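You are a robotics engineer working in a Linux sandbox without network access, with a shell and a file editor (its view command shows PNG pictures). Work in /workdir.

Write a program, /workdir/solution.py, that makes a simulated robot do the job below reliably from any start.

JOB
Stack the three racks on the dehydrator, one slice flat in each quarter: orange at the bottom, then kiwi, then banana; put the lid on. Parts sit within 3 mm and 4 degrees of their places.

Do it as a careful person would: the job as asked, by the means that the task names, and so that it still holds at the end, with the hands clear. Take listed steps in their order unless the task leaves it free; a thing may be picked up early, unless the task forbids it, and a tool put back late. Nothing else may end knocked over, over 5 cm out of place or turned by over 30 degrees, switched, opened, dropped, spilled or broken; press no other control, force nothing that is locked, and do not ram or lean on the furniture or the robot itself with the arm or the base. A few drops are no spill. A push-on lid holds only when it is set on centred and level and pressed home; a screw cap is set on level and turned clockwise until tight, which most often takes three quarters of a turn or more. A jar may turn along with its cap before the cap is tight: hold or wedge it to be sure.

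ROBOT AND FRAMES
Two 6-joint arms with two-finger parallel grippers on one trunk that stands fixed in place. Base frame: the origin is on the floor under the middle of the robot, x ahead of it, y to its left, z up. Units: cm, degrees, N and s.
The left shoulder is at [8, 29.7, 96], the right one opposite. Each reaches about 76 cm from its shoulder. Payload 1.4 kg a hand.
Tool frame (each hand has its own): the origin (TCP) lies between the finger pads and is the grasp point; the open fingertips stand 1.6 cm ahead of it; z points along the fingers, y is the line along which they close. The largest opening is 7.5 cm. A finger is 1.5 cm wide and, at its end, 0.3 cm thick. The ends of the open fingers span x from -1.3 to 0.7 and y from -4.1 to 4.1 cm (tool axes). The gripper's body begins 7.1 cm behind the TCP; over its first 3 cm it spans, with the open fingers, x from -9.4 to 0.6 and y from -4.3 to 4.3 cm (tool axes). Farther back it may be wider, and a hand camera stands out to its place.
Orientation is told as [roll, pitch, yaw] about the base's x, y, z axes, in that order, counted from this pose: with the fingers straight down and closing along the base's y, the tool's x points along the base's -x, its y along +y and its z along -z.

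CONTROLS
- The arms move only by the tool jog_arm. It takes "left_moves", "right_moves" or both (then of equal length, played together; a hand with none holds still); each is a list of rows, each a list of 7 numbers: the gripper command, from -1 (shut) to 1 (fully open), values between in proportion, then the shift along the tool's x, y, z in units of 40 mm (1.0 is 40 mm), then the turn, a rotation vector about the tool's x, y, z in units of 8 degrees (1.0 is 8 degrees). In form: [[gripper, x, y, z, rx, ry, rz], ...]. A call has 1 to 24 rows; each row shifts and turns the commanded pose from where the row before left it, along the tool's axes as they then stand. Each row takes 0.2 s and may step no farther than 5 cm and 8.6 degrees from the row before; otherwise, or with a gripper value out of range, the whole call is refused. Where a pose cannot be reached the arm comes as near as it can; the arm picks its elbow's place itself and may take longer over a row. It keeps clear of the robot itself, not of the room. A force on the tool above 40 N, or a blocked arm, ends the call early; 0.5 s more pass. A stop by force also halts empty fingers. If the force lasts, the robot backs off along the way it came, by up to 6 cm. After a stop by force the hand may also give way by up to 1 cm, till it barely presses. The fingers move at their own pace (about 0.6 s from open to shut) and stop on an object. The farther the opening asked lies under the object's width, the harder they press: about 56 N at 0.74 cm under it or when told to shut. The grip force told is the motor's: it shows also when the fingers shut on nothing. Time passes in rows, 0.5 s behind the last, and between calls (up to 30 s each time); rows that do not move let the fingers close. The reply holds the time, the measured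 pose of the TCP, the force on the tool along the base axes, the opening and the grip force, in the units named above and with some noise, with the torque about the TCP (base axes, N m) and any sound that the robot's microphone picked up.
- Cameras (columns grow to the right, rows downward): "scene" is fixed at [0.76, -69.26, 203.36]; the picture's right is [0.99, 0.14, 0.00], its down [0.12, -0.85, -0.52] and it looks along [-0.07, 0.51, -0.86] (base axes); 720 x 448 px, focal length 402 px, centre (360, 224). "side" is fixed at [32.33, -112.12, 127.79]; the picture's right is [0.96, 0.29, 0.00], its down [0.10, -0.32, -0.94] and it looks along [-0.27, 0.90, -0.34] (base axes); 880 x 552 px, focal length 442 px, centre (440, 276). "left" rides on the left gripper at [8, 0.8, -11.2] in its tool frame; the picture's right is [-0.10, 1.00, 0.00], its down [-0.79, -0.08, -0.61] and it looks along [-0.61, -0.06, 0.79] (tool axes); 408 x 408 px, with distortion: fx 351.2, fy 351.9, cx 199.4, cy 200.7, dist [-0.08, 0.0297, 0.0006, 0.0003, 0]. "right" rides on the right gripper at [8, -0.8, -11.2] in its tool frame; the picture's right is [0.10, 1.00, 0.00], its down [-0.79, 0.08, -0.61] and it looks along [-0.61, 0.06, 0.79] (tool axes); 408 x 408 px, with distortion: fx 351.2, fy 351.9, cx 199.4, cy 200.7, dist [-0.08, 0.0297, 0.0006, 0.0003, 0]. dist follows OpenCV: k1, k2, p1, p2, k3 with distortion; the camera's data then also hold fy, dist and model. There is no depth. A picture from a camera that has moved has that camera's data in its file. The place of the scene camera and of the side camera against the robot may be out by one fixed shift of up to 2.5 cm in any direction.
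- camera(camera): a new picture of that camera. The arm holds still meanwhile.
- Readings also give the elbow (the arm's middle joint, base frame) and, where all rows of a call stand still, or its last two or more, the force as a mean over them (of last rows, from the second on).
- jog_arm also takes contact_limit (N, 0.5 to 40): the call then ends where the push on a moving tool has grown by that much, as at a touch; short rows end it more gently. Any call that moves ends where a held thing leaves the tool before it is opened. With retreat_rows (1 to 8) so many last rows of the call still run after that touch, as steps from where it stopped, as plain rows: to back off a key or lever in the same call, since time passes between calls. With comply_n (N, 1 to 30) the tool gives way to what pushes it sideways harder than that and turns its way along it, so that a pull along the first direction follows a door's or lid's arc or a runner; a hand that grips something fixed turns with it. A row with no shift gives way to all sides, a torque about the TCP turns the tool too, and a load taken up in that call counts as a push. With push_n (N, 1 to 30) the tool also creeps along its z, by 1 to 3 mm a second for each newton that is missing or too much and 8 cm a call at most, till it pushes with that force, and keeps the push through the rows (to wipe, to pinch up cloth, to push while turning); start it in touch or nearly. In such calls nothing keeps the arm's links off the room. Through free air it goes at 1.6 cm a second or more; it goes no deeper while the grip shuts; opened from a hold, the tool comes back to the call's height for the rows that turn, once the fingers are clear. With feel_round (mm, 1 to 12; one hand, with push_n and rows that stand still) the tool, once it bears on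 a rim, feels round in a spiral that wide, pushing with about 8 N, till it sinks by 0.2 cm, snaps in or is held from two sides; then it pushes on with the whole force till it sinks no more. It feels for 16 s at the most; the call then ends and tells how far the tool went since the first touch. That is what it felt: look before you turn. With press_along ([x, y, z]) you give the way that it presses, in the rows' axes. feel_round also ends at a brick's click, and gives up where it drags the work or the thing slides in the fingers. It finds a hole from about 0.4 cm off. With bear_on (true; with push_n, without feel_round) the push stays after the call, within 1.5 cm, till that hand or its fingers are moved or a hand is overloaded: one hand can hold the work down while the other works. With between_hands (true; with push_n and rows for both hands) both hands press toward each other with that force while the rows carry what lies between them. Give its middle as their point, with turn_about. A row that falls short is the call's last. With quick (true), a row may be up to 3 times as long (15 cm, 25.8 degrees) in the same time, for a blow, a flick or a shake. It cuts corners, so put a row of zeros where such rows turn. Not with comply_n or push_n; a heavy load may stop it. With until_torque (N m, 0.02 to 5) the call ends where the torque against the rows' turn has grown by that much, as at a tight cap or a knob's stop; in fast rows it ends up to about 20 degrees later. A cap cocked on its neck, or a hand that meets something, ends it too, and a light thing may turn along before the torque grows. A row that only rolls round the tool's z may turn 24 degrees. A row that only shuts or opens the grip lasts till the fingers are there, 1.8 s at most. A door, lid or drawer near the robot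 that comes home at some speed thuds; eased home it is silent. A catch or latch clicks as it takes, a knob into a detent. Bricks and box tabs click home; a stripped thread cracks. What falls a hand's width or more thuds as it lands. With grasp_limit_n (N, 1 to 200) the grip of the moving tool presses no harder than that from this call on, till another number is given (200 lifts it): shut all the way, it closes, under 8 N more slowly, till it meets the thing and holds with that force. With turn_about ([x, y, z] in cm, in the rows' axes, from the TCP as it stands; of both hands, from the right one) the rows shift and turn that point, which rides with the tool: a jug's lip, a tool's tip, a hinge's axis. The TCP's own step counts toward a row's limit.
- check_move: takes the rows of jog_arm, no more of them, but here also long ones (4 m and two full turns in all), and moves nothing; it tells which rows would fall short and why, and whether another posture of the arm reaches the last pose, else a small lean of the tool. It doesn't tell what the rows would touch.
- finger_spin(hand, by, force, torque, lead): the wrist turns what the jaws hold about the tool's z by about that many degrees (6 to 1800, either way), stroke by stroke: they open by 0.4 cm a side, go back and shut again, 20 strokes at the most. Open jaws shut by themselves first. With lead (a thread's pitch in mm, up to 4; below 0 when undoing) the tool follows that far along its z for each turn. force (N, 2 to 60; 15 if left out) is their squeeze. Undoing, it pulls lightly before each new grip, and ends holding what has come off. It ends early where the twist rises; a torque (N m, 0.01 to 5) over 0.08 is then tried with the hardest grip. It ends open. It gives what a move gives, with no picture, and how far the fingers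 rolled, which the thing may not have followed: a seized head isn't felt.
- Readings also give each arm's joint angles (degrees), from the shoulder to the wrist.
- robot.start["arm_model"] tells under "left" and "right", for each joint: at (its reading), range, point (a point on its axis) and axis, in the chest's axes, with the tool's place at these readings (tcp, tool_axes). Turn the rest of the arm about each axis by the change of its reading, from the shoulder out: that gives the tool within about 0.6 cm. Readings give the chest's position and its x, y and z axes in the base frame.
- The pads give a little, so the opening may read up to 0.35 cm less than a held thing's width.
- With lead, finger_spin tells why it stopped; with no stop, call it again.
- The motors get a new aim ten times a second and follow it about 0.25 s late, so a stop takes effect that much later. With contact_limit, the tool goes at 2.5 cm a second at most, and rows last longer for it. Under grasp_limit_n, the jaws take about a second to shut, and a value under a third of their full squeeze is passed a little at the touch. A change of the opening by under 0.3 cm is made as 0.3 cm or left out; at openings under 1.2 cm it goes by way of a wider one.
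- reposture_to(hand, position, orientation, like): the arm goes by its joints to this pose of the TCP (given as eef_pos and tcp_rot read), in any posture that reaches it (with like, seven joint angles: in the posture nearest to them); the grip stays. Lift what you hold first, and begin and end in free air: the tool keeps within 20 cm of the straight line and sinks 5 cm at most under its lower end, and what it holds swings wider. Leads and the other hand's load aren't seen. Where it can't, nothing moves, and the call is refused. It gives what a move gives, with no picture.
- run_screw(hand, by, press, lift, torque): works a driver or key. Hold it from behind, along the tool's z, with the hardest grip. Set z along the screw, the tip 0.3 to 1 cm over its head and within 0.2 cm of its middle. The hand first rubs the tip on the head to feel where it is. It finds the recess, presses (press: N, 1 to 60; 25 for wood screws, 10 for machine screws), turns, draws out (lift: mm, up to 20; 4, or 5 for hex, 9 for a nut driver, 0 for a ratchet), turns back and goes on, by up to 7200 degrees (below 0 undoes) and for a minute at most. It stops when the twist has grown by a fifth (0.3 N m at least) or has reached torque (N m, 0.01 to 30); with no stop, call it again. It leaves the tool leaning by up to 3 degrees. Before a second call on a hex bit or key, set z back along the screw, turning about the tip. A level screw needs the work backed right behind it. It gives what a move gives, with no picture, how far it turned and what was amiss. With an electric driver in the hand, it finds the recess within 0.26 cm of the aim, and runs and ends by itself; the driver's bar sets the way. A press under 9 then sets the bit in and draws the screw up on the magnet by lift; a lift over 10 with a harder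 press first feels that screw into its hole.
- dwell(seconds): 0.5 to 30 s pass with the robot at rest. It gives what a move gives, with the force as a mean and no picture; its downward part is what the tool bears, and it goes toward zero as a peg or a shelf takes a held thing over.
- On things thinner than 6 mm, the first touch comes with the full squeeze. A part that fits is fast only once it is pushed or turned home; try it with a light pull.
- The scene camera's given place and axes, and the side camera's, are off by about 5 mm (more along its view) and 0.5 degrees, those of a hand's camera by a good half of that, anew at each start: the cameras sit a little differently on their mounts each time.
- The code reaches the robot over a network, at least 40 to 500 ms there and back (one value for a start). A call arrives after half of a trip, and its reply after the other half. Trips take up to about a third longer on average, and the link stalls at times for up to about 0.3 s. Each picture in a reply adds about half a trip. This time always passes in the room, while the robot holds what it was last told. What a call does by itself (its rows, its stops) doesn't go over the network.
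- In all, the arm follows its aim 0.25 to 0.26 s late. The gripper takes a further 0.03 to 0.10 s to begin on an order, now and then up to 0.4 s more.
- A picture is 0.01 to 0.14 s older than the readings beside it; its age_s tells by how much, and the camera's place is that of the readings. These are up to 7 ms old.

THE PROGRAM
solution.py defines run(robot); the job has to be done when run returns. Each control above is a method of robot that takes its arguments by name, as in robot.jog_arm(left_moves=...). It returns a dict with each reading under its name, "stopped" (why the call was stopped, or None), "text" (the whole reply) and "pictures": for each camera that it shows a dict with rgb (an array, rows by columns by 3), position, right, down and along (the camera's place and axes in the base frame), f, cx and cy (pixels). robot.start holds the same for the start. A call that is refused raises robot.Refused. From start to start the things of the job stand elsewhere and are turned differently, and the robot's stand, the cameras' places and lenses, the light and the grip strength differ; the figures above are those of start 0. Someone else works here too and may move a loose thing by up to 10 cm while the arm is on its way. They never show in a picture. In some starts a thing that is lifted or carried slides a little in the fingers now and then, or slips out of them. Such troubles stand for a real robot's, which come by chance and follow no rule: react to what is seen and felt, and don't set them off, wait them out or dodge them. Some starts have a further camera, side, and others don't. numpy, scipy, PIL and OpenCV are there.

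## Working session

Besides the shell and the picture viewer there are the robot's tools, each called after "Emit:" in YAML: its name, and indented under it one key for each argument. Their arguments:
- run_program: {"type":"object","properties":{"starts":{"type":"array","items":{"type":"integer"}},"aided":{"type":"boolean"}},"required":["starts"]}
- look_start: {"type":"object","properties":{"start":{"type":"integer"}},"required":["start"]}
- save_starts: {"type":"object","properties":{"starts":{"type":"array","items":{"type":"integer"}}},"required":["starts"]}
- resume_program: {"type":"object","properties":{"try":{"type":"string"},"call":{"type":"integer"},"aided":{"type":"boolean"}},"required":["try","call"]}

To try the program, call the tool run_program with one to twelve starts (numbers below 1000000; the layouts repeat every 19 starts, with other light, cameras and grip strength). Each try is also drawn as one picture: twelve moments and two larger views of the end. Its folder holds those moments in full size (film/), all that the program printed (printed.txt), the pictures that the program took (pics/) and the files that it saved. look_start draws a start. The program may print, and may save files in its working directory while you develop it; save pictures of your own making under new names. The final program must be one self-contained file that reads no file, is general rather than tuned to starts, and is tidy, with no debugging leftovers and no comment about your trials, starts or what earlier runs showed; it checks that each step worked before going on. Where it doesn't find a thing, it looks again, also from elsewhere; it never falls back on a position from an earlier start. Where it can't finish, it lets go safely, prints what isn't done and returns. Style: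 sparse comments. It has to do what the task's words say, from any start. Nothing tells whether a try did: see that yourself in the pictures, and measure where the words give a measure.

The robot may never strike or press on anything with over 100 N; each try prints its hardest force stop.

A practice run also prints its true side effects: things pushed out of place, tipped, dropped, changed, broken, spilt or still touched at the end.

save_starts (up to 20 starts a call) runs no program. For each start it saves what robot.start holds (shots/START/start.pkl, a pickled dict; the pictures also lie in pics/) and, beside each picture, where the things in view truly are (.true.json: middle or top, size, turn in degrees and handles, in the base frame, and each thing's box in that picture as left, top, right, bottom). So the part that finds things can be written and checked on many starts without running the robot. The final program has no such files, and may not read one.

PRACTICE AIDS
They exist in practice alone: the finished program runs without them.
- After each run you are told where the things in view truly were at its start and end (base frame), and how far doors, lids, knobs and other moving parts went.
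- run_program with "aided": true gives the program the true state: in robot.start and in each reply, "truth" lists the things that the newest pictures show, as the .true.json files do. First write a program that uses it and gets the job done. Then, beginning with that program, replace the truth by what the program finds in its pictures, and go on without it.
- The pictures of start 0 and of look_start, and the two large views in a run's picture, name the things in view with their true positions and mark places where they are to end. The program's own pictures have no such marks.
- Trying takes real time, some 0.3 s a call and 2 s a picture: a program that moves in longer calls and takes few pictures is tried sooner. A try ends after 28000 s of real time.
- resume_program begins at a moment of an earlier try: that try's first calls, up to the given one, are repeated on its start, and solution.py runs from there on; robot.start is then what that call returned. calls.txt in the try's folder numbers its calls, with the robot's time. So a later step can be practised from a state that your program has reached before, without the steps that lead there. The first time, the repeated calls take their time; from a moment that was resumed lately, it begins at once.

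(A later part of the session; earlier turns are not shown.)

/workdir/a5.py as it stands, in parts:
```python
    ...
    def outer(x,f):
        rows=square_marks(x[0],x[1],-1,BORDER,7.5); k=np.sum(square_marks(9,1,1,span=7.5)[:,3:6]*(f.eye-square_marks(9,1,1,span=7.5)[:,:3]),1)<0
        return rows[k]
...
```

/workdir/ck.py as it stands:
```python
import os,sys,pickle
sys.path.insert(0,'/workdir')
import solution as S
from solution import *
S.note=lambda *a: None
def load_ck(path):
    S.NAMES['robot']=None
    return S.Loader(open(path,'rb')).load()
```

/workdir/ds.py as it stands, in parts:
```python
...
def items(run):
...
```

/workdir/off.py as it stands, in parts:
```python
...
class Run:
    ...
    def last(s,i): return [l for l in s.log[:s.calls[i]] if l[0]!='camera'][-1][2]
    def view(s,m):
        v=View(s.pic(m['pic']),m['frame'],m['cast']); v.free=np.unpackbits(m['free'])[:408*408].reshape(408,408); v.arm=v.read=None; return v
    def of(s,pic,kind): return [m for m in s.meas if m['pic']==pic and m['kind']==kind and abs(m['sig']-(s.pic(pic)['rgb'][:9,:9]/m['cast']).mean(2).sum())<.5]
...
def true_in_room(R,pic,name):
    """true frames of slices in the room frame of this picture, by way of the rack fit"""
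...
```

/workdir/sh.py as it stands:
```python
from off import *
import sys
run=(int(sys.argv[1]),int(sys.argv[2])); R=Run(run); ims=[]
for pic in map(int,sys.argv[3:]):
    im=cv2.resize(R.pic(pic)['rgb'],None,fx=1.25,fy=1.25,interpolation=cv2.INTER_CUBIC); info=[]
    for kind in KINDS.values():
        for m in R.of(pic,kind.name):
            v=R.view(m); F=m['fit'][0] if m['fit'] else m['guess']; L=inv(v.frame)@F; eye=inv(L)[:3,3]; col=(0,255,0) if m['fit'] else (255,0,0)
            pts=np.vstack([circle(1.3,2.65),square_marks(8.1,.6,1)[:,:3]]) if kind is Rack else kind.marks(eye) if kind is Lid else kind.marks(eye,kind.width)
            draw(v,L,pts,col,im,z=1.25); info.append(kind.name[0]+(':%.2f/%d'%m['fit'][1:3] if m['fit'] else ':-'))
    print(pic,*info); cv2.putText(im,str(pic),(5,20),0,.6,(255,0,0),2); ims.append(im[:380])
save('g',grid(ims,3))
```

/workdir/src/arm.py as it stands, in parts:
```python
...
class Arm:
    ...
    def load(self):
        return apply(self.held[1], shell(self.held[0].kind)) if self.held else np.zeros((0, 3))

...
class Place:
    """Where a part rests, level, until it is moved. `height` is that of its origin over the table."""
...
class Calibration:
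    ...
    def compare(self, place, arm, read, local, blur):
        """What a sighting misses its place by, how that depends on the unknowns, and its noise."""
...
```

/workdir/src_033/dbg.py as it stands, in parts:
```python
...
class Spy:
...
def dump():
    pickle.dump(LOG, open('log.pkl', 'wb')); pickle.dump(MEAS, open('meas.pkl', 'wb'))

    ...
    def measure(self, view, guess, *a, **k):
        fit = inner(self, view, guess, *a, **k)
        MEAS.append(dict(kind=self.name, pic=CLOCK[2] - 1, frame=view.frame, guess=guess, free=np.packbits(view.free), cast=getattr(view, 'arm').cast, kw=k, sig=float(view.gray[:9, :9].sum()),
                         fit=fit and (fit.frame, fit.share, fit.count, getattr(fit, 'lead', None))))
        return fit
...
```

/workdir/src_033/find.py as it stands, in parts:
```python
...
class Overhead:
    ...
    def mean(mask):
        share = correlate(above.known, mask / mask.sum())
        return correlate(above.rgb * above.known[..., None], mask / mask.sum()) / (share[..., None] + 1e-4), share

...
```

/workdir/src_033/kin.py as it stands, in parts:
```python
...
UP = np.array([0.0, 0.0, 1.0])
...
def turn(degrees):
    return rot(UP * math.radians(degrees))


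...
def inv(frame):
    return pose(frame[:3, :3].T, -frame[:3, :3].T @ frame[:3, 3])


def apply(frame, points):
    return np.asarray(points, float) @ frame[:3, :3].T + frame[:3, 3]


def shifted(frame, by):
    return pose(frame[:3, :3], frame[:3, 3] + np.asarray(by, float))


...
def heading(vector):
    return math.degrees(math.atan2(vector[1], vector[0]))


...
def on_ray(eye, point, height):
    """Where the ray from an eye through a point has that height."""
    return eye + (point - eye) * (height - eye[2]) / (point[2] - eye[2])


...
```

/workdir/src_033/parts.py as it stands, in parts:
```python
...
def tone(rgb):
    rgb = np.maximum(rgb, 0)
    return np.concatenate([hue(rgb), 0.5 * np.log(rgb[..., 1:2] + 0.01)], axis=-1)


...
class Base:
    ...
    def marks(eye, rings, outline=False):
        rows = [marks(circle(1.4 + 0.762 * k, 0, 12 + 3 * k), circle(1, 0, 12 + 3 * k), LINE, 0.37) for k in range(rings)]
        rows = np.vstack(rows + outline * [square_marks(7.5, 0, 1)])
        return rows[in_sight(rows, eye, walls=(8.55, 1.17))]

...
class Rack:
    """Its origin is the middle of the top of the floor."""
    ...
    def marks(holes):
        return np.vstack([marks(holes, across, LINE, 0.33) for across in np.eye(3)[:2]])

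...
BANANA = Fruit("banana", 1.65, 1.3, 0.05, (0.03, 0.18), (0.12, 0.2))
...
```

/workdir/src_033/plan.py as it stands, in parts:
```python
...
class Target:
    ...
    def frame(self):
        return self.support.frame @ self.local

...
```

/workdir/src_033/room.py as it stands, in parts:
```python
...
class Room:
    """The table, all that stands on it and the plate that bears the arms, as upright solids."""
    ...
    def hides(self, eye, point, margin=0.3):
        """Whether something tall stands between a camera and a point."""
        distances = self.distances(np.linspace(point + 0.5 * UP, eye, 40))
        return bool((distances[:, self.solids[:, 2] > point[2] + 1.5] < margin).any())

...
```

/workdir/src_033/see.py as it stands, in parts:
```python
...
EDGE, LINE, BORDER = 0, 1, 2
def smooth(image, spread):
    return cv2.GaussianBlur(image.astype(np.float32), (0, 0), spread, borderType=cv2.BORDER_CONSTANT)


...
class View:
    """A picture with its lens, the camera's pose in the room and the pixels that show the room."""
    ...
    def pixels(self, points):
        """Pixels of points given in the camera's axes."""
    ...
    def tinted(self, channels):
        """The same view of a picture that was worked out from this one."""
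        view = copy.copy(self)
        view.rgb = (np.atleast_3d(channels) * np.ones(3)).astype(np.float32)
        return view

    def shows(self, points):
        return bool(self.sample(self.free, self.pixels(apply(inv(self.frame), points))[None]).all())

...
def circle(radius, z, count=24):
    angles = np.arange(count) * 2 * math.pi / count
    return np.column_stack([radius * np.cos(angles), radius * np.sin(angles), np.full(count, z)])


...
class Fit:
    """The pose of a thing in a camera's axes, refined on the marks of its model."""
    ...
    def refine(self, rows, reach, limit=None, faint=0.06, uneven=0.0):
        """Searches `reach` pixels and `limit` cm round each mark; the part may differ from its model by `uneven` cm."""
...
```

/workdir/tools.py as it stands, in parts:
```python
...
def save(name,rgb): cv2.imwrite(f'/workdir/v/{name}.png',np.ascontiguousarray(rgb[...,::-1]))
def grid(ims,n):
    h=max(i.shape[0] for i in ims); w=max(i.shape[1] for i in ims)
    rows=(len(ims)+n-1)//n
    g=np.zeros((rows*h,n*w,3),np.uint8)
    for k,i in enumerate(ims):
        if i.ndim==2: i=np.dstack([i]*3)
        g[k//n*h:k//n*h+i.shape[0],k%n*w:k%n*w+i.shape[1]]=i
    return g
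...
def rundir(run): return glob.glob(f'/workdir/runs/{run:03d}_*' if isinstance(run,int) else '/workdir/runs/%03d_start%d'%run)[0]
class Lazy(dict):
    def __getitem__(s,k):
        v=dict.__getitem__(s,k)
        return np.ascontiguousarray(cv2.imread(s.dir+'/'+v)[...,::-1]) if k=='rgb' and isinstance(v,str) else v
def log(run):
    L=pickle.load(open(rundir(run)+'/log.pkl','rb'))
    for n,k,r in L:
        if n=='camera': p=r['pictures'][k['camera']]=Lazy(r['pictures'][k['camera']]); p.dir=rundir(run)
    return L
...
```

View /workdir/v/g.png

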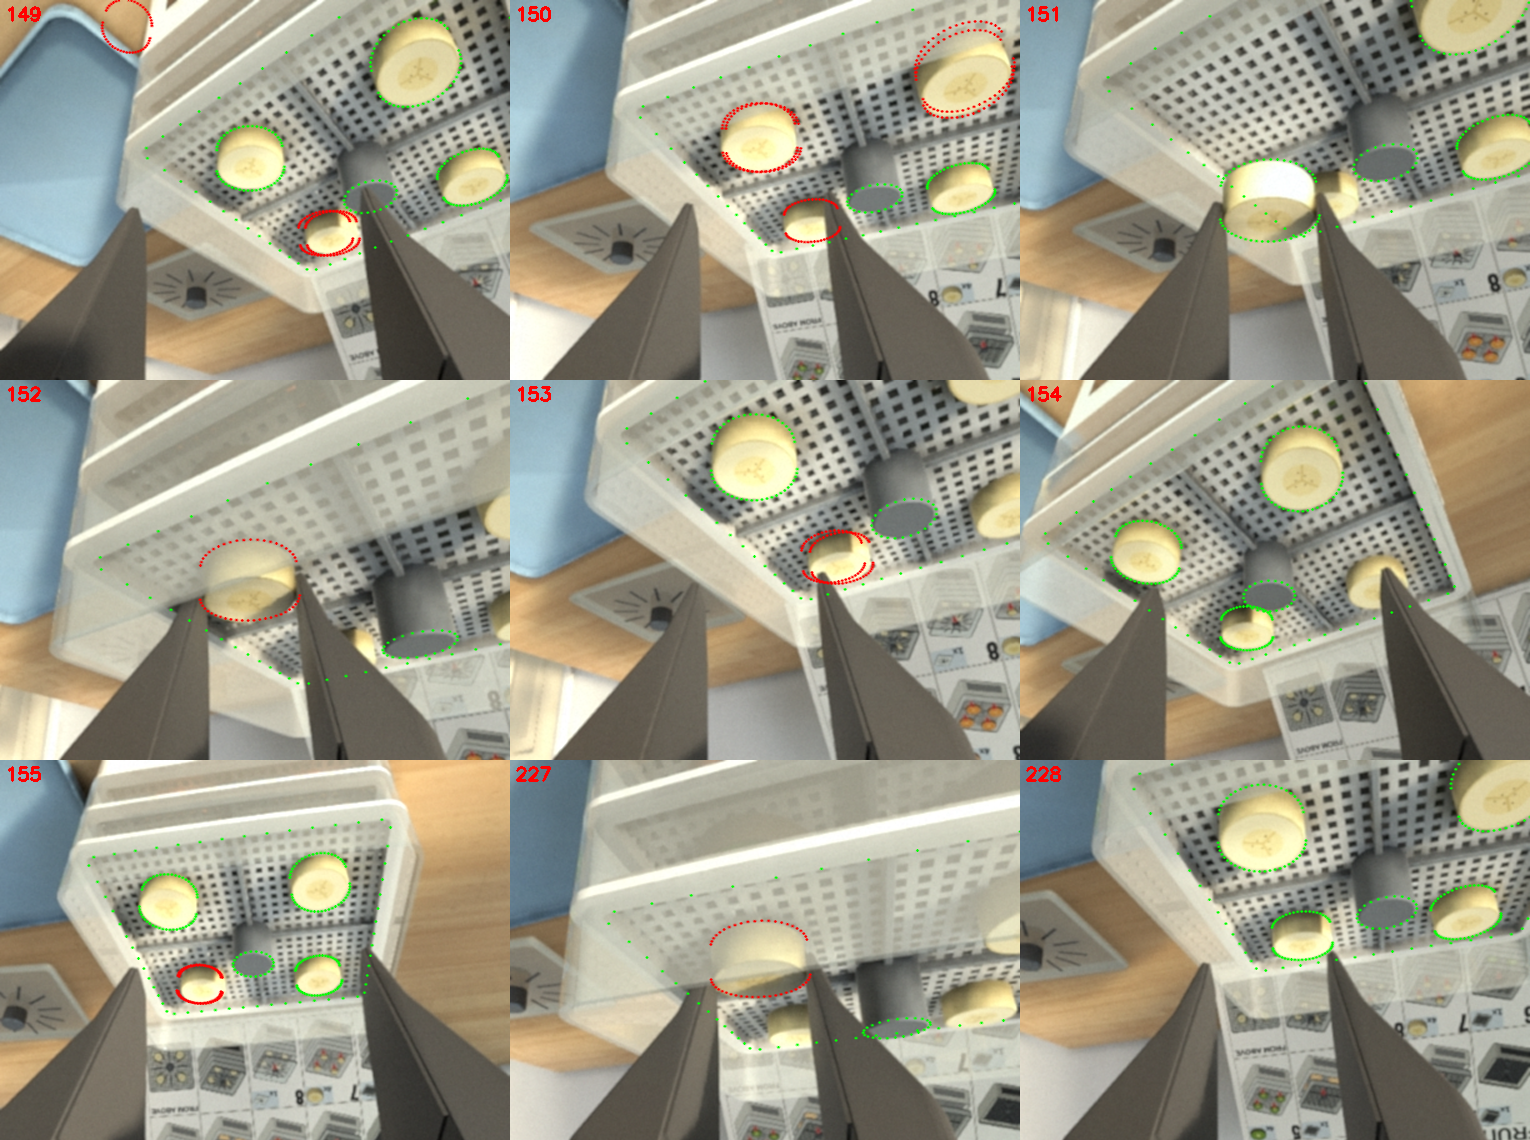

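```bash
cd /workdir && awk '{p=substr($3,2)+0} p>=206 && p<=240' runs/034_start69/notes.txt | grep -v " ck$\|at grasp\|pinch\|\] rack " | cut -c1-170; echo; awk '{p=substr($3,2)+0} p>=110 && p<=135' runs/034_start56/notes.txt | grep -v " ck$\|at grasp\|pinch\|\] rack \|load\|low \|at put" | cut -c1-170
```

```text
[1035 1806 p206] load 0.79 30 [-2.5 -0.5  0.9 -0.  -1.7 -0. ] err[13. -8. -5.] t0 1.00
[1035 1806 p206] low 125 [ 0.82 -0.72  0.63]
[1042 1813 p207] load 0.89 34 [ 0.2  0.  -0.2  0.  -2.8  0. ] err[14. -9. -6.] t0 1.40
[1042 1813 p207] low 138 [0.45 1.03 2.27]
[1048 1820 p207] at put [ 0.1  0.8  1.1 -0.2 -0.2 -0. ] F [1.4, 0.8, -0.6] T[58.1, -2.2, 89.6] 48 t0
[1051 1823 p208] laid [-1.58 -0.56  0.25] true (array([4.48, 4.24]), 0, 0.4) 1
[1058 1842 p210] forget banana [51.51  6.11 89.57]
[1058 1842 p210] forget banana [51.1  -2.76 89.57]
[1058 1842 p210] forget banana [59.7  -3.24 89.57]
[1058 1842 p210] FINAL [2.6  0.02]
[1063 1857 p211] MOVE banana left 6.84 lean 28 [51.53  6.08 89.59] to [51.64  6.07 89.57]  True
[1070 1877 p213] unseen banana
[1072 1880 p214] seen banana [-1.9  0.3  1.6 -0.  -0.  -0. ] err[15. -8. -4.] t0
[1083 1896 p215] load 0.87 33 [ 0.4  0.1 -1.1  0.  -1.  -0. ] err[17. -9. -6.] t0 0.90
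[1089 1904 p216] load none err[16. -9. -6.] t0 1.00
[1089 1904 p216] low 179 [ 0.58 -0.7   0.07]
[1094 1909 p217] load none err[16. -9. -7.] t0 0.50
[1096 1911 p217] low 166 [-0.03  0.53 -0.13]
[1096 1911 p217] at put [ 0.4 -0.4  0.7 -0.1  0.1 -0. ] F [0.6, 0.6, -1.2] T[50.1, 6.9, 89.6] 76 t0
[1099 1913 p218] laid [1.46 0.44 0.25] true (array([-4.38, -4.24]), 0, 0.4) 1
[1103 1920 p220] forget banana [51.15 -2.89 89.56]
[1103 1920 p220] FINAL [-1.18 -0.4 ] [ 2.34 -0.07] [1.9 0.3]
[1108 1934 p221] moved rack [-5.8 -2.7 -5.9  0.5  0.  -0.2]
[1108 1934 p221] MOVE banana left 5.80 lean 32 [51.52 -3.28 89.51] to [51.46 -3.16 89.49]  True
[1115 1954 p223] unseen banana
[1117 1956 p224] seen banana [-2.7  1.7  2.1 -0.1 -0.  -0. ] err[15. -7. -3.] t0
[1131 1974 p225] load 0.82 31 [-0.8  0.4 -1.9 -0.1 -1.4 -0. ] err[17. -9. -6.] t0 0.50
[1136 1981 p226] load none err[17. -8. -6.] t0 0.90
[1136 1981 p226] low 153 [ 0.03 -0.81  2.22]
[1143 1988 p227] load none err[17. -8. -6.] t0 0.10
[1144 1989 p227] low 152 [ 1.05 -0.23  2.87]
[1147 1992 p227] at put [ 1.2 -0.   1.2  0.  -0.1  0.2] F [-0.5, 1.1, -0.8] T[49.5, -1.9, 89.6] 66 t0
[1150 1995 p228] laid [ 0.01 -0.73  0.25] true (array([ 4.43, -4.37]), 0, 0.4) 1
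[1154 2002 p230] forget banana [59.84 -3.4  89.56]
[1154 2002 p230] forget banana [51.86  5.95 89.56]
[1154 2002 p230] forget banana [51.18 -2.87 89.56]
[1154 2002 p230] FINAL [ 2.42 -0.59]
[1159 2016 p231] MOVE banana left 6.75 lean 28 [51.94  5.97 89.53] to [51.7   5.99 89.51]  True
[1166 2036 p233] unseen banana
[1168 2040 p234] seen banana [-1.1  0.7  0.4 -0.1  0.   0. ] err[17. -8. -5.] t0
[1182 2057 p235] load 0.92 35 [ 0.1  0.1 -3.1 -0.  -1.4 -0. ] err[20. -9. -7.] t0 1.00
[1187 2064 p236] load none err[19. -9. -7.] t0 0.90
[1187 2064 p236] low 195 [0.26 0.73 1.86]
[1187 2064 p236] at put [ 0.5 -0.8  1.7  0.1 -0.   0.1] F [0.4, 0.3, 1.0] T[49.8, 7.0, 89.7] 68 t0
[1190 2068 p237] laid [-0.13  0.72  0.25] true (array([-4.47, -4.54]), 0, 0.4) 1
[1194 2074 p239] forget banana [51.25 -2.81 89.55]
[1194 2074 p239] forget banana [59.91 -3.38 89.55]
[1194 2074 p239] forget banana [51.67  6.09 89.55]
[1194 2074 p239] FINAL [ 2.22 -0.57]

[557 966 p110] laid [-0.09 -0.25  0.25] true (array([-4.34,  4.38]), 0, 0.4) 1
[561 971 p112] forget banana [57.47 21.05 90.3 ]
[561 971 p112] forget banana [56.87 12.29 90.3 ]
[561 971 p112] FINAL [-0.51 -0.09] [0.02 0.68]
[563 974 p113] MOVE banana left 7.09 lean 28 [57.47 21.04 90.32] to [57.4  21.05 90.29]  True
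[565 978 p114] seen banana [-0.4  0.2  1.5  0.  -0.1  0. ] err[-9.  1.  4.] t0
[587 1004 p117] laid [ 0.9  -0.51  0.25] true (array([-4.48, -4.34]), 0, 0.4) 1
[591 1010 p119] forget banana [56.89 12.26 90.32]
[591 1010 p119] forget banana [57.5  21.01 90.32]
[591 1010 p119] FINAL [-0.53 -0.12] [0.   0.64]
[595 1015 p121] MOVE banana left 7.06 lean 28 [57.52 21.   90.33] to [57.43 21.05 90.3 ]  True
[597 1019 p122] seen banana [-0.2  0.4  1.1  0.  -0.1 -0. ] err[-8.  0.  3.] t0
[620 1046 p125] unseen after put
[622 1048 p126] laid [0.91 0.82 0.25] true (array([-4.47, -4.44]), 0, 0.4) 1
[626 1053 p128] forget banana [48.69 21.67 90.34]
[626 1053 p128] forget banana [56.9  12.26 90.33]
[626 1053 p128] forget banana [57.5  21.15 90.33]
[626 1053 p128] FINAL [-0.71  0.13]
[632 1061 p131] forget banana [57.51 21.11 90.36]
[634 1064 p132] forget banana [56.93 12.22 90.36]
[634 1064 p132] forget banana [48.73 21.63 90.36]
[636 1067 p133] forget banana [48.06 12.85 90.38]
[640 1074 p135] MOVE banana left 7.82 lean 12 [48.71 21.63 90.36] to [48.7  21.56 90.34]  True
```

```bash
cd /workdir && cat src/see.py; sed -n '/^def tone/,/^$/p' src/*.py | head -8; cat ds.py; ls -la *.pkl
```

```text
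# ---------------------------------------------------------------- pictures

EDGE, LINE, BORDER = 0, 1, 2


def smooth(image, spread):
    return cv2.GaussianBlur(image.astype(np.float32), (0, 0), spread, borderType=cv2.BORDER_CONSTANT)


def correlate(image, kernel):
    return cv2.filter2D(image, -1, kernel.astype(np.float32), borderType=cv2.BORDER_CONSTANT)


def level_grid(steps):
    return np.stack(np.broadcast_arrays(steps[:, None], steps, 0.0), axis=-1)


class View:
    """A picture with its lens, the camera's pose in the room and the pixels that show the room."""

    def __init__(self, picture, frame, cast=1):
        self.rgb = np.asarray(picture["rgb"], np.float32) / cast
        self.gray = self.rgb.mean(axis=2)
        self.focal = np.array([picture["f"], picture.get("fy", picture["f"])], float)
        self.centre = np.array([picture["cx"], picture["cy"]], float)
        self.dist = np.array(picture.get("dist", np.zeros(5)), float)
        self.frame = frame
        self.free = np.zeros(self.gray.shape, np.uint8)
        self.free[2:-2, 2:-2] = 1

    def pixels(self, points):
        """Pixels of points given in the camera's axes."""
        flat = np.clip(points[..., :2] / np.maximum(points[..., 2:], 0.1), -3, 3)
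        x, y = flat[..., 0], flat[..., 1]
        k1, k2, p1, p2, k3 = self.dist
        r2 = x * x + y * y
        gain = 1 + r2 * (k1 + r2 * (k2 + r2 * k3))
        bent = np.stack([x * gain + 2 * p1 * x * y + p2 * (r2 + 2 * x * x),
                         y * gain + p1 * (r2 + 2 * y * y) + 2 * p2 * x * y], axis=-1)
        return bent * self.focal + self.centre

    def sample(self, image, pixels):
        grid = pixels.reshape(len(pixels), -1, 2).astype(np.float32)
        mode = cv2.INTER_NEAREST if image.dtype == np.uint8 else cv2.INTER_LINEAR
        out = cv2.remap(image, grid[..., 0], grid[..., 1], mode)
        return out.reshape(pixels.shape[:-1] + image.shape[2:])

    def tinted(self, channels):
        """The same view of a picture that was worked out from this one."""
        view = copy.copy(self)
        view.rgb = (np.atleast_3d(channels) * np.ones(3)).astype(np.float32)
        return view

    def shows(self, points):
        return bool(self.sample(self.free, self.pixels(apply(inv(self.frame), points))[None]).all())

    def colours(self, points):
        """The colours of those points of the room that are in view."""
        spots = self.pixels(apply(inv(self.frame), points))[None]
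        return self.sample(self.rgb, spots)[self.sample(self.free, spots) > 0]

    def darkness(self, points, least=-0.3, most=0.3):
        """For each trial, how much darker its first set of points is than the sets beside it."""
        spots = self.pixels(points)
        shown, gray = self.sample(self.free, spots).all(axis=1), self.sample(self.gray, spots)
        return (np.clip((gray[:, 1:].mean(axis=1) - gray[:, 0]) / (gray.mean(axis=1) + 10), least, most) * shown).sum(axis=1)

    def grain(self, local, steps, spread):
        """A grid on a part's face, and the fine changes of brightness over it."""
        grid = level_grid(steps)
        spots = self.pixels(apply(local, grid))
        logs, shown = np.log(self.sample(self.gray, spots) + 10), self.sample(self.free, spots)
        return grid, np.clip(logs - smooth(logs * shown, spread) / (smooth(shown, spread) + 1e-3), -0.3, 0.3) * shown

    def hide(self, points, margin=3):
        """Masks the convex hull of points given in the camera's axes."""
        hull = cv2.convexHull(np.round(self.pixels(points)).astype(np.int32))
        self.free = self.free.copy()
        cv2.fillConvexPoly(self.free, hull, 0)
        cv2.polylines(self.free, [hull], True, 0, 2 * margin + 1)

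    def hide_slice(self, fruit, frame):
        rims = [circle(fruit.radius + 0.15, z) for z in (0, -fruit.origin)]
        self.hide(apply(inv(self.frame) @ frame, np.vstack(rims)))


def marks(points, across, kind=EDGE, width=0.0, along=None):
    """Rows of point, direction across (to the brighter side), direction along, kind and width."""
    points = np.atleast_2d(points)
    across = np.broadcast_to(across, points.shape)
    along = np.cross(UP, across) if along is None else np.broadcast_to(along, points.shape)
    return np.column_stack([points, across, along, np.full(len(points), kind), np.full(len(points), width)])


def fourfold(rows):
    spins = [turn(90 * k).T for k in range(4)]
    return np.vstack([np.column_stack([rows[:, :3] @ s, rows[:, 3:6] @ s, rows[:, 6:9] @ s, rows[:, 9:]])
                      for s in spins])


def square_marks(half, z, outward, kind=EDGE, span=None, count=14):
    span = half - 0.5 if span is None else span
    points = [[half, y, z] for y in np.linspace(-span, span, count)]
    return fourfold(marks(points, [outward, 0.0, 0.0], kind))


def square_grid(steps, z=0.0):
    return np.array([[x, y, z] for x in steps for y in steps])


def circle(radius, z, count=24):
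    angles = np.arange(count) * 2 * math.pi / count
    return np.column_stack([radius * np.cos(angles), radius * np.sin(angles), np.full(count, z)])


def trace(view, local, rows, reach, limit=None):
    """Searches across each mark. Gives the normals, the pixels found, their contrast and what was in view."""
    points = rows[:, :3]
    here = view.pixels(apply(local, points))
    along = view.pixels(apply(local, points + 0.1 * rows[:, 6:9])) - here
    along /= np.linalg.norm(along, axis=1, keepdims=True) + 1e-9
    normal = along[:, ::-1] * [1, -1]
    scale = 10 * np.sum(normal * (view.pixels(apply(local, points + 0.1 * rows[:, 3:6])) - here), axis=1)
    normal *= np.where(scale < 0, -1, 1)[:, None]
    scale = np.abs(scale)
    kind = rows[:, 9]
    gap = np.where(kind == LINE, np.maximum(rows[:, 10] * scale, 1.8), 1.25)
    steps = np.arange(-reach - 0.5, reach + 0.6, 0.5)
    offsets = steps[None, :, None] + gap[:, None, None] * np.array([-0.8, -0.35, 0, 0.35, 0.8])
    spots = here[:, None, None] + offsets[..., None] * normal[:, None, None]
    shown = view.sample(view.free, spots).all(axis=2)
    taps = sum(view.sample(view.rgb, spots + t * along[:, None, None]) for t in (-0.8, 0, 0.8)) / 3
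    before, middle, after = taps[:, :, 0], taps[:, :, 1:-1].mean(axis=2), taps[:, :, -1]
    step = (after - before).mean(axis=2)
    dip = (after + before - 2 * middle).mean(axis=2) / 2
    change = np.sqrt(((after - before) ** 2).mean(axis=2))
    level = (after + before).mean(axis=(1, 2)) / 2 + 15
    answer = np.choose(kind.astype(int)[:, None], [step, dip, change]) / level[:, None]
    peaks = np.zeros_like(shown)
    peaks[:, 1:-1] = (answer[:, 1:-1] >= answer[:, :-2]) & (answer[:, 1:-1] > answer[:, 2:])
    if limit is not None:
        peaks &= np.abs(steps) <= np.maximum(limit * scale, 1)[:, None]
    merit = np.where(peaks & shown, answer * np.exp(-0.4 * (steps / reach) ** 2), 0)
    best = np.clip(merit.argmax(axis=1), 1, len(steps) - 2)
    left, top, right = (answer[np.arange(len(rows)), best + k] for k in (-1, 0, 1))
    offset = steps[best] + 0.25 * np.clip((right - left) / np.maximum(2 * top - left - right, 1e-6), -1, 1)
    contrast = np.where(merit.max(axis=1) > 0, top, 0)
    visible = shown[:, len(steps) // 2] & ((kind != LINE) | (rows[:, 10] * scale > 0.9))
    return normal, here + offset[:, None] * normal, contrast * visible, visible


def nudge(frame, twist):
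    return frame @ pose(rot(twist[3:]), twist[:3])


def twist_between(a, b):
    step = inv(a) @ b
    return np.concatenate([step[:3, 3], rotvec(step[:3, :3])])


class Fit:
    """The pose of a thing in a camera's axes, refined on the marks of its model."""

    def __init__(self, view, local, slack_cm=2.0, slack_deg=4.0):
        self.view, self.local, self.guess = view, local, local
        self.prior = np.diag(np.concatenate([np.full(3, slack_cm), np.radians(slack_deg) * np.ones(3)]) ** -2.0)
        self.info = np.zeros((6, 6))
        self.share, self.count = 0.0, 0

    @property
    def eye(self):
        return inv(self.local)[:3, 3]

    @property
    def frame(self):
        return self.view.frame @ self.local

    def turned(self, degrees):
        """The same fit, told for the part turned about its upright."""
        spin = np.kron(np.eye(2), turn(degrees))
        self.local, self.info = self.local @ pose(turn(degrees)), spin.T @ self.info @ spin
        return self

    def turned_toward(self, yaw, period):
        spin = yaw - heading(self.frame[:3, 0])
        return self.turned(spin - wrap(spin, period))

    def refine(self, rows, reach, limit=None, faint=0.06, uneven=0.0):
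        """Searches `reach` pixels and `limit` cm round each mark; the part may differ from its model by `uneven` cm."""
        if not len(rows):
            self.share, self.count = 0.0, 0
            return self
        normal, found, contrast, visible = trace(self.view, self.local, rows, reach, limit)
        keep = contrast > faint
        points, normal, found = rows[keep, :3], normal[keep], found[keep]
        trust = np.minimum(contrast[keep] / (2.5 * faint), 1.0)

        def misfit(local):
            return np.sum(normal * (self.view.pixels(apply(local, points)) - found), axis=1)

        uneven *= self.view.focal[0] / np.linalg.norm(self.eye)
        for spread in np.geomspace(max(reach / 2, 0.6, uneven), max(reach / 6, 0.5, uneven), 5):
            error = misfit(self.local)
            slope = np.column_stack([(misfit(nudge(self.local, d)) - error) / 1e-4 for d in np.eye(6) * 1e-4])
            weight = trust / (1 + (error / spread) ** 2) ** 2
            weight *= min(1.0, 60 / max(weight.sum(), 1)) / spread ** 2
            self.info = slope.T @ (slope * weight[:, None])
            pull = slope.T @ (weight * error) + self.prior @ twist_between(self.guess, self.local)
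            self.local = nudge(self.local, -np.linalg.solve(self.info + self.prior, pull))
        self.count = int(np.sum(np.abs(misfit(self.local)) < math.hypot(0.9, uneven)))
        self.share = self.count / max(int(visible.sum()), 1)
        return self
def tone(rgb):
    rgb = np.maximum(rgb, 0)
    return np.concatenate([hue(rgb), 0.5 * np.log(rgb[..., 1:2] + 0.01)], axis=-1)

"""dataset of pictures with calibrated frames and truth"""
from off import *
def items(run):
    R=Run(run); out={}
    for m in R.meas:
        i=m['pic']
        if i<0 or i in out: continue
        if abs(m['sig']-(R.pic(i)['rgb'][:9,:9]/m['cast']).mean(2).sum())>.5: continue
        p=dict(R.pic(i)); hand=R.log[R.calls[i]][1]['camera']
        out[i]=dict(run=run,i=i,p={k:dict.__getitem__(R.pic(i),k) for k in p},frame=m['frame'],cast=m['cast'],truth=R.truth(i),hand=hand,gap=R.last(i)[hand+'_finger_gap'],read=reading(R.last(i),hand),
             rack=next((n['fit'][0] for n in R.of(i,'rack') if n['fit']),None))
    return list(out.values())
if __name__=='__main__':
    import ck
    for rn in map(int,sys.argv[1:]):
        D=[]
        for d in sorted(glob.glob('runs/%03d_*'%rn)):
            s=int(d.split('start')[1]); cks=sorted(glob.glob(d+'/ck*.pkl'),key=lambda f:int(f.split('ck')[-1][:-4]))
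            job=ck.load_ck(cks[0]); it=items((rn,s)); seen=[]
            for x in it:
                if any(distance(x['frame'],y['frame'])[0]<.5 and distance(x['frame'],y['frame'])[1]<1.5 and x['truth']==y['truth'] for y in seen): continue
                x['mount']=(job.left if x['hand']=='left' else job.right).mount; x['table']=job.height; seen.append(x)
            D+=seen; print(s,len(it),len(seen))
        pickle.dump(D,open('ds%d.pkl'%rn,'wb'))
def view_of(x):
    p=dict(x['p']); p['rgb']=cv2.imread(rundir(x['run'])+'/'+p['rgb'])[...,::-1]
    v=View(p,x['frame'],x['cast']); hide_hand(v,x['mount'],x['gap']); v.arm=v.read=None; return v
def slices_of(x,v):
    """true slices in view: kind, frame, held"""
    tool=x['frame']@inv(x['mount']); racks=[t for t in x['truth'] if 'rack' in t['name'] and 80<t['centre'][2]]
    top=max([t['centre'][2]-2 for t in racks],default=0); out=[]
    stack=[Place(K,tframe(t,K)) for K,n in((Base,'base'),(Rack,'rack')) for t in x['truth'] if n in t['name']]
    room=Room(stack,74)
    for t in x['truth']:
        K=KINDS.get(t['name'].split()[0])
        if K not in FRUITS: continue
        F=shifted(tframe(t,K),UP*(x['table']-74)); c=F[:3,3]
        held=np.linalg.norm(c-apply(tool,PAD))<1.5
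        if not held and (80<c[2]<top or t['tilt']>3): continue
        if np.linalg.norm(c-v.frame[:3,3])>40 or (v.frame[2,3]-c[2])<.25*np.linalg.norm(c-v.frame[:3,3]): continue
        if not held and (not v.shows(apply(F,circle(K.radius+.4,0))) or room.hides(v.frame[:3,3],c)): continue
        out.append((K,F,held,t))
    return out
-rw-r--r-- 1 agent agent     70319 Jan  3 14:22 cal14.pkl
-rw-r--r-- 1 agent agent   2589165 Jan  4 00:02 cues.pkl
-rw-r--r-- 1 agent agent  29160946 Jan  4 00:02 cues2.pkl
-rw-r--r-- 1 agent agent   1413863 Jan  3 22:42 ds16.pkl
-rw-r--r-- 1 agent agent     56935 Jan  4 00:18 inrack.pkl
-rw-r--r-- 1 agent agent   4747975 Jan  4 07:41 play.pkl
-rw-r--r-- 1 agent agent 314725948 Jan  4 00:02 racks.pkl
```

```bash
cd /workdir && sed -n '/^def hue/,/^$/p' src/*.py | head -5; cat > m1.py <<'E'
"""dataset: bananas lying in the top rack or held low over it"""
from off import *
D=[]
for rn in (27,28,29,33,34):
  for d in sorted(glob.glob('runs/%03d_*'%rn)):
    s=int(d.split('start')[1]); R=Run((rn,s)); n=0
    for pic in sorted({m['pic'] for m in R.meas if m['kind']=='rack' and m['fit'] and m['fit'][0][2,3]>86.3}):
        if n>70: break
        try: v,Fs=true_in_room(R,pic,'banana')
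        except Exception: continue
        if not Fs: continue
        ms=R.of(pic,'banana'); rack=[m for m in R.of(pic,'rack') if m['fit']][-1]['fit'][0]
        if not ms: continue
        hand=R.log[R.calls[pic]][1]['camera']; gap=R.last(pic)[hand+'_finger_gap']
        for F in Fs:
            z=(inv(rack)@F)[2,3]; far=np.linalg.norm(F[:3,3]-v.frame[:3,3]); held=gap<3.45 and far<16.3 and abs((inv(v.frame)@F)[0,3])<1
            if z>2.2: continue
            m=ms[0] if held else ms[-1]; v=R.view(m)
            if not held and not v.shows(F[None,:3,3]): continue
            p=R.pic(pic); n+=1
            D.append(dict(run=(rn,s),pic=pic,p={k:dict.__getitem__(p,k) for k in dict(p)},m={k:m[k] for k in ('frame','cast','free')},F=F,rack=rack,held=held,gap=gap,
                          whole=v.shows(apply(F,circle(2.15,0))) and not Room([Place(Rack,rack)],74).hides(v.frame[:3,3],F[:3,3],1.0)))
pickle.dump(D,open('ban.pkl','wb')); print(len(D),sum(x['held'] for x in D),sum(x['whole'] for x in D))
E
time python3 m1.py; cat > m2.py <<'E'
from off import *
D=pickle.load(open('ban.pkl','rb'))
def view_of(x):
    p=dict(x['p']); p['rgb']=cv2.imread(rundir(x['run'])+'/'+p['rgb'])[...,::-1]; m=x['m']
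    v=View(p,m['frame'],m['cast']); v.free=np.unpackbits(m['free'])[:408*408].reshape(408,408); v.arm=v.read=None; v.raw=p['rgb']; return v
def err(x,fit):
    eye=apply(inv(x['rack']),fit.view.frame[:3,3]); t=(inv(x['rack'])@x['F'])[:3,3]
    e=on_ray(eye,(inv(x['rack'])@fit.frame)[:3,3],t[2] if x['held'] else Rack.quarters[0][2]+1.325)-t
    return (turn(-heading(t-eye))@e)[:2]*10
def evaluate(measure,items,off=0.12):
    rng=np.random.default_rng(0); out=[]
    for x in items:
        fit=measure(view_of(x),shifted(x['F'],[*rng.normal(0,off,2),rng.normal(0,.1)]),x['gap'] if x['held'] else None)
        out.append((*err(x,fit),fit.share,fit.count) if fit else (np.nan,)*4)
    return np.array(out)
def report(name,E):
    ok=np.isfinite(E[:,0]); r=np.hypot(*E[ok,:2].T)
    print(name,len(E),'fail %.1f%%'%(100-100*ok.mean()),'mean',E[ok,:2].mean(0).round(2),'sd',E[ok,:2].std(0).round(2),'>2: %.1f%% >3: %.1f%%'%(100*(r>2).mean(),100*(r>3).mean()))
def crop(x,im=None,size=150):
    v=view_of(x); L=inv(v.frame)@x['F']; c=v.pixels(L[:3,3]+L[:3,2]*-.6); r=351*2.9/np.linalg.norm(L[:3,3]); k=size/2/r
    out=cv2.warpAffine(np.ascontiguousarray(v.raw if im is None else im(v)),np.float32([[k,0,size/2-k*c[0]],[0,k,size/2-k*c[1]]]),(size,size),flags=cv2.INTER_CUBIC)
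    cv2.putText(out,'%d/%d'%(x['run'][1],x['pic']),(2,12),0,.4,(255,0,0),1); return out
SETS=dict(whole=[x for x in D if x['whole'] and not x['held']],part=[x for x in D if not x['whole'] and not x['held']],held=[x for x in D if x['held']])
if __name__=='__main__':
    for n,it in SETS.items():
        E=evaluate(BANANA.measure,it); report(n,E)
        if n=='whole':
            bad=[x for x,e in zip(it,E) if not np.hypot(*e[:2])<2.2]; print(collections.Counter(x['run'][1] for x in bad))
            bad=bad[::len(bad)//50+1]; save('g',grid([crop(x) for x in bad],10))
E
time python3 m2.py
```

```text
def hue(rgb):
    logs = np.log(rgb + 0.01)
    return logs[..., :2] - logs[..., 1:]

2005 423 1001
whole 1001 fail 2.1% mean [ 0.16 -0.1 ] sd [0.54 0.53] >2: 0.1% >3: 0.0%
Counter({56: 12, 69: 4, 12: 1, 17: 1, 21: 1, 29: 1, 67: 1})
part 581 fail 6.9% mean [ 0.16 -0.08] sd [0.57 0.56] >2: 0.0% >3: 0.0%
held 423 fail 40.2% mean [-0.62 -0.18] sd [1.25 0.84] >2: 20.9% >3: 7.5%
real	0m51.854s
user	0m49.234s
sys	0m1.595s

real	0m58.157s
user	0m54.329s
sys	0m3.869s
```

View /workdir/v/g.png

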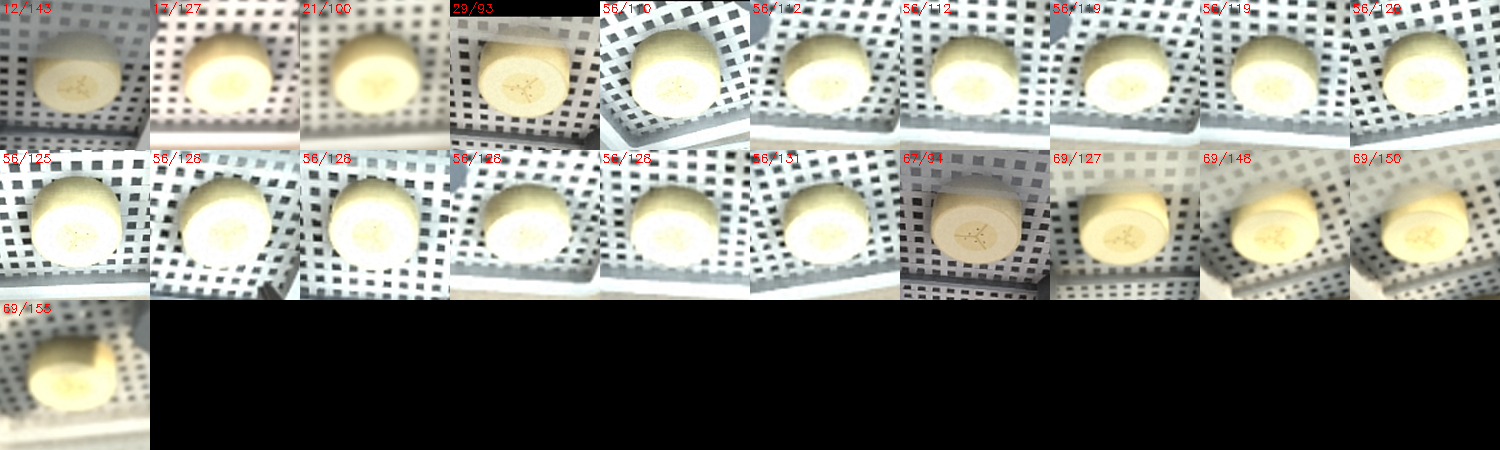

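```bash
cd /workdir && python3 sh.py 34 69 209 210 211 213 220 221; python3 - <<'E'
from ck import *
np.set_printoptions(precision=1,suppress=True,linewidth=200)
job=load_ck('runs/034_start69/ck1150.pkl'); C=job.calibration
for k,p in enumerate(job.stack):
    for a in job.arms:
        M=np.array([C.compare(*s)[0] for s in C.sightings if s[0] is p and s[1] is a])
        if len(M): print(k,a.hand,len(M),M[:,:3].mean(0)*10,M[:,:3].std(0)*10,np.degrees(M[:,3:].mean(0)))
print(job.height,np.degrees(job.left.errors[:6]),job.left.errors[6:9],job.left.errors[12:15])
E
```

```text
209 r:0.98/429 b:0.79/38 b:0.79/38 b:0.87/40 b:- b:-
210 r:0.98/327 b:- b:0.94/45 b:- b:- b:- b:- b:-
211 r:0.77/531 b:0.92/44 b:0.90/43 b:0.90/43 b:0.76/22
213 r:0.97/388 b:0.96/46 b:0.96/46 b:0.75/36
220 r:0.99/309 b:0.69/33 b:0.96/46 b:- b:- b:- b:- b:0.67/32
221 r:0.85/368 b:0.98/47 b:0.75/36 b:0.88/29 b:0.94/34
1 left 10 [0.3 0.  0.2] [0.4 0.5 0.4] [-0. -0.  0.]
1 right 6 [-0.3  0.3 -0.2] [1.2 1.7 1.9] [0.1 0.1 0.1]
2 left 10 [0.1 0.3 0.3] [0.8 0.5 0.4] [0.1 0.  0. ]
2 right 6 [-1.2 -0.6  0.9] [1.2 0.8 2.3] [ 0.1 -0.   0.1]
3 left 5 [ 0.2 -0.1  0.1] [0.5 0.3 0.2] [-0. -0.  0.]
3 right 1 [-4.5 -2.4 -5.7] [0. 0. 0.] [ 0.5  0.  -0.2]
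73.4250642391123 [ 0.7  1.  -0.6 -1.4  0.   1.9] [ 1.2 -0.  -0.6] [-0.1 -0.  -0.1]
```

View /workdir/v/g.png

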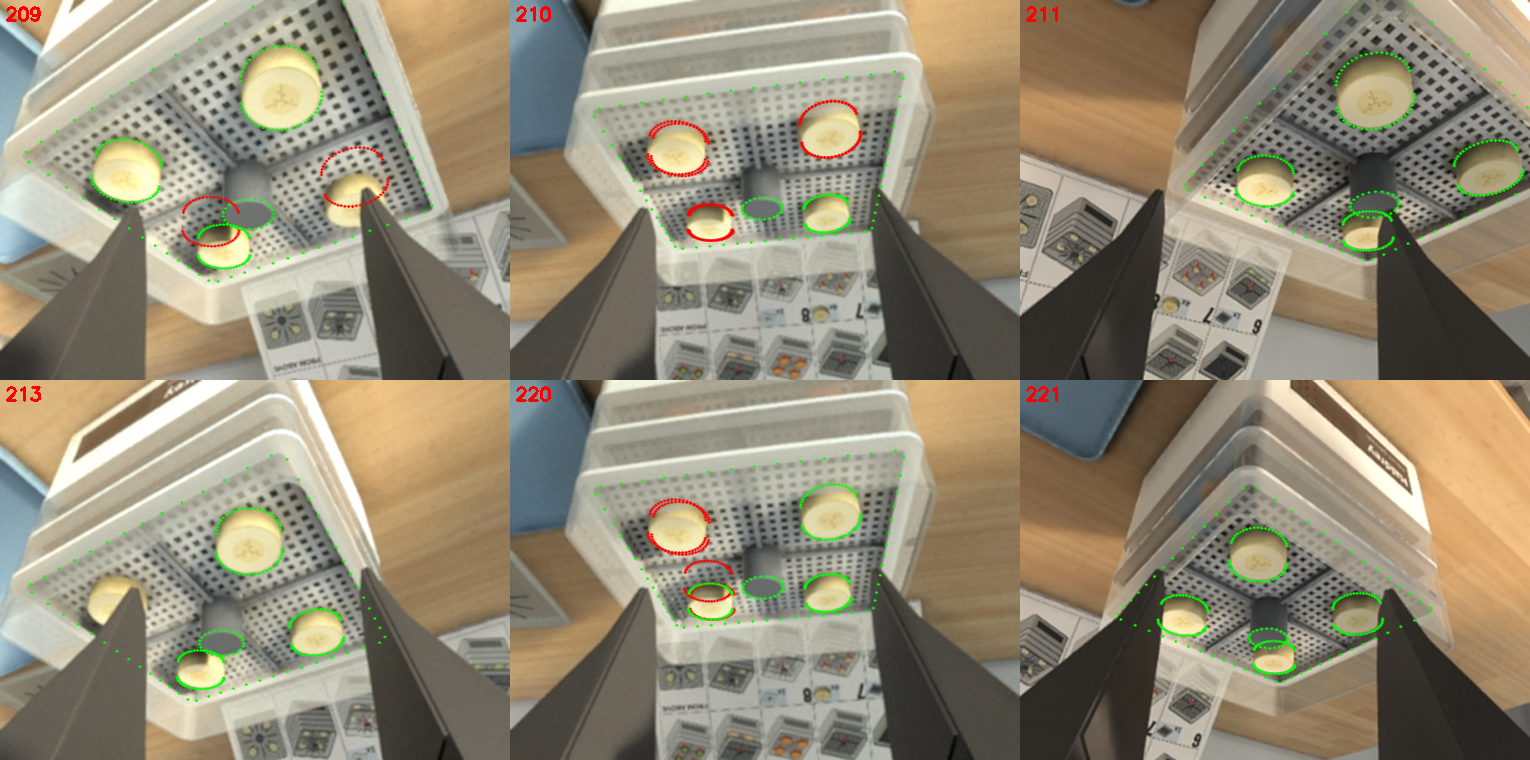

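```bash
cd /workdir && sed -i 's/if n>70: break/if n>(330 if s==69 else 130): break/' m1.py && python3 m1.py && cat > m3.py <<'E'
from m2 import *
from multiprocessing import Pool
K=BANANA
def mk(eye,gap,inner):
    out = circle(1, 0, 48); rim = K.radius*out * [1, gap / K.width, 1]; near=out @ eye > K.radius
    rows=marks(rim - np.outer(near, (K.origin - 0.1) * UP), -out, BORDER)
    return rows
def variant(w=(100,100,30),faint=.03,share=.65,sm=.7,dark=0,base=.06):
    def measure(view,guess,gap=None):
        t=tone(smooth(view.rgb, sm) / 255 + base)
        view = view.tinted(100 + t * np.float32(w))
        def fitted(rise, sway):
            fit = Fit(view, inv(view.frame) @ guess, [1, 1, rise], [*sway, 0.5])
            for reach, limit in ((14, 0.7), (8, 0.4), (5, 0.25), (4, 0.2)):
                fit.refine(mk(fit.eye, gap or K.width,0), reach, limit=limit, faint=faint, uneven=0.03 * K.radius)
            return fit
        fit = fitted(0.4, (0.5, 4 if gap else 0.5))
        return fit if fit.share > share and fit.count >= 16 else None
    return measure
V={'base':variant(),'faint.015':variant(faint=.015),'faint.01':variant(faint=.01),'f.015 s.5':variant(faint=.015,share=.5),'f.015 w15':variant(faint=.015,w=(100,100,15)),'f.015 w50':variant(faint=.015,w=(100,100,50))}
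def job(a): return evaluate(V[a[0]],SETS[a[1]][::1 if a[1]!='whole' else 2],.2)
if __name__=='__main__':
    A=[(v,s) for s in SETS for v in V]
    for a,E in zip(A,Pool(2).map(job,A)): report('%-12s %-5s'%a,E)
E
time python3 m3.py
```

```text
2355 458 1213
base         whole 607 fail 4.6% mean [ 0.19 -0.07] sd [0.54 0.5 ] >2: 0.2% >3: 0.0%
faint.015    whole 607 fail 0.0% mean [ 0.2  -0.07] sd [0.54 0.49] >2: 0.2% >3: 0.0%
faint.01     whole 607 fail 0.0% mean [ 0.2  -0.07] sd [0.54 0.49] >2: 0.2% >3: 0.0%
f.015 s.5    whole 607 fail 0.0% mean [ 0.2  -0.07] sd [0.54 0.49] >2: 0.2% >3: 0.0%
f.015 w15    whole 607 fail 0.0% mean [ 0.27 -0.08] sd [0.57 0.5 ] >2: 0.3% >3: 0.0%
f.015 w50    whole 607 fail 0.0% mean [ 0.01 -0.05] sd [0.51 0.48] >2: 0.0% >3: 0.0%
base         part  684 fail 11.8% mean [ 0.15 -0.06] sd [0.58 0.56] >2: 0.3% >3: 0.0%
faint.015    part  684 fail 6.6% mean [ 0.16 -0.05] sd [0.57 0.57] >2: 0.3% >3: 0.0%
faint.01     part  684 fail 6.0% mean [ 0.16 -0.05] sd [0.57 0.57] >2: 0.2% >3: 0.0%
f.015 s.5    part  684 fail 5.8% mean [ 0.16 -0.05] sd [0.58 0.57] >2: 0.3% >3: 0.0%
f.015 w15    part  684 fail 6.6% mean [ 0.25 -0.05] sd [0.61 0.58] >2: 0.5% >3: 0.0%
f.015 w50    part  684 fail 6.7% mean [-0.04 -0.05] sd [0.55 0.56] >2: 0.2% >3: 0.0%
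base         held  458 fail 45.2% mean [-0.17 -0.22] sd [0.93 0.76] >2: 5.6% >3: 0.8%
faint.015    held  458 fail 26.9% mean [-0.11 -0.21] sd [0.89 0.77] >2: 6.9% >3: 0.6%
faint.01     held  458 fail 23.4% mean [-0.1  -0.22] sd [0.92 0.78] >2: 6.8% >3: 1.1%
f.015 s.5    held  458 fail 18.8% mean [-0.06 -0.21] sd [0.91 0.83] >2: 7.5% >3: 1.6%
f.015 w15    held  458 fail 29.9% mean [-0.17 -0.21] sd [0.92 0.72] >2: 6.5% >3: 0.6%
f.015 w50    held  458 fail 24.2% mean [ 0.   -0.28] sd [0.88 0.89] >2: 10.1% >3: 1.2%
real	2m34.729s
user	4m35.570s
sys	0m28.647s
```

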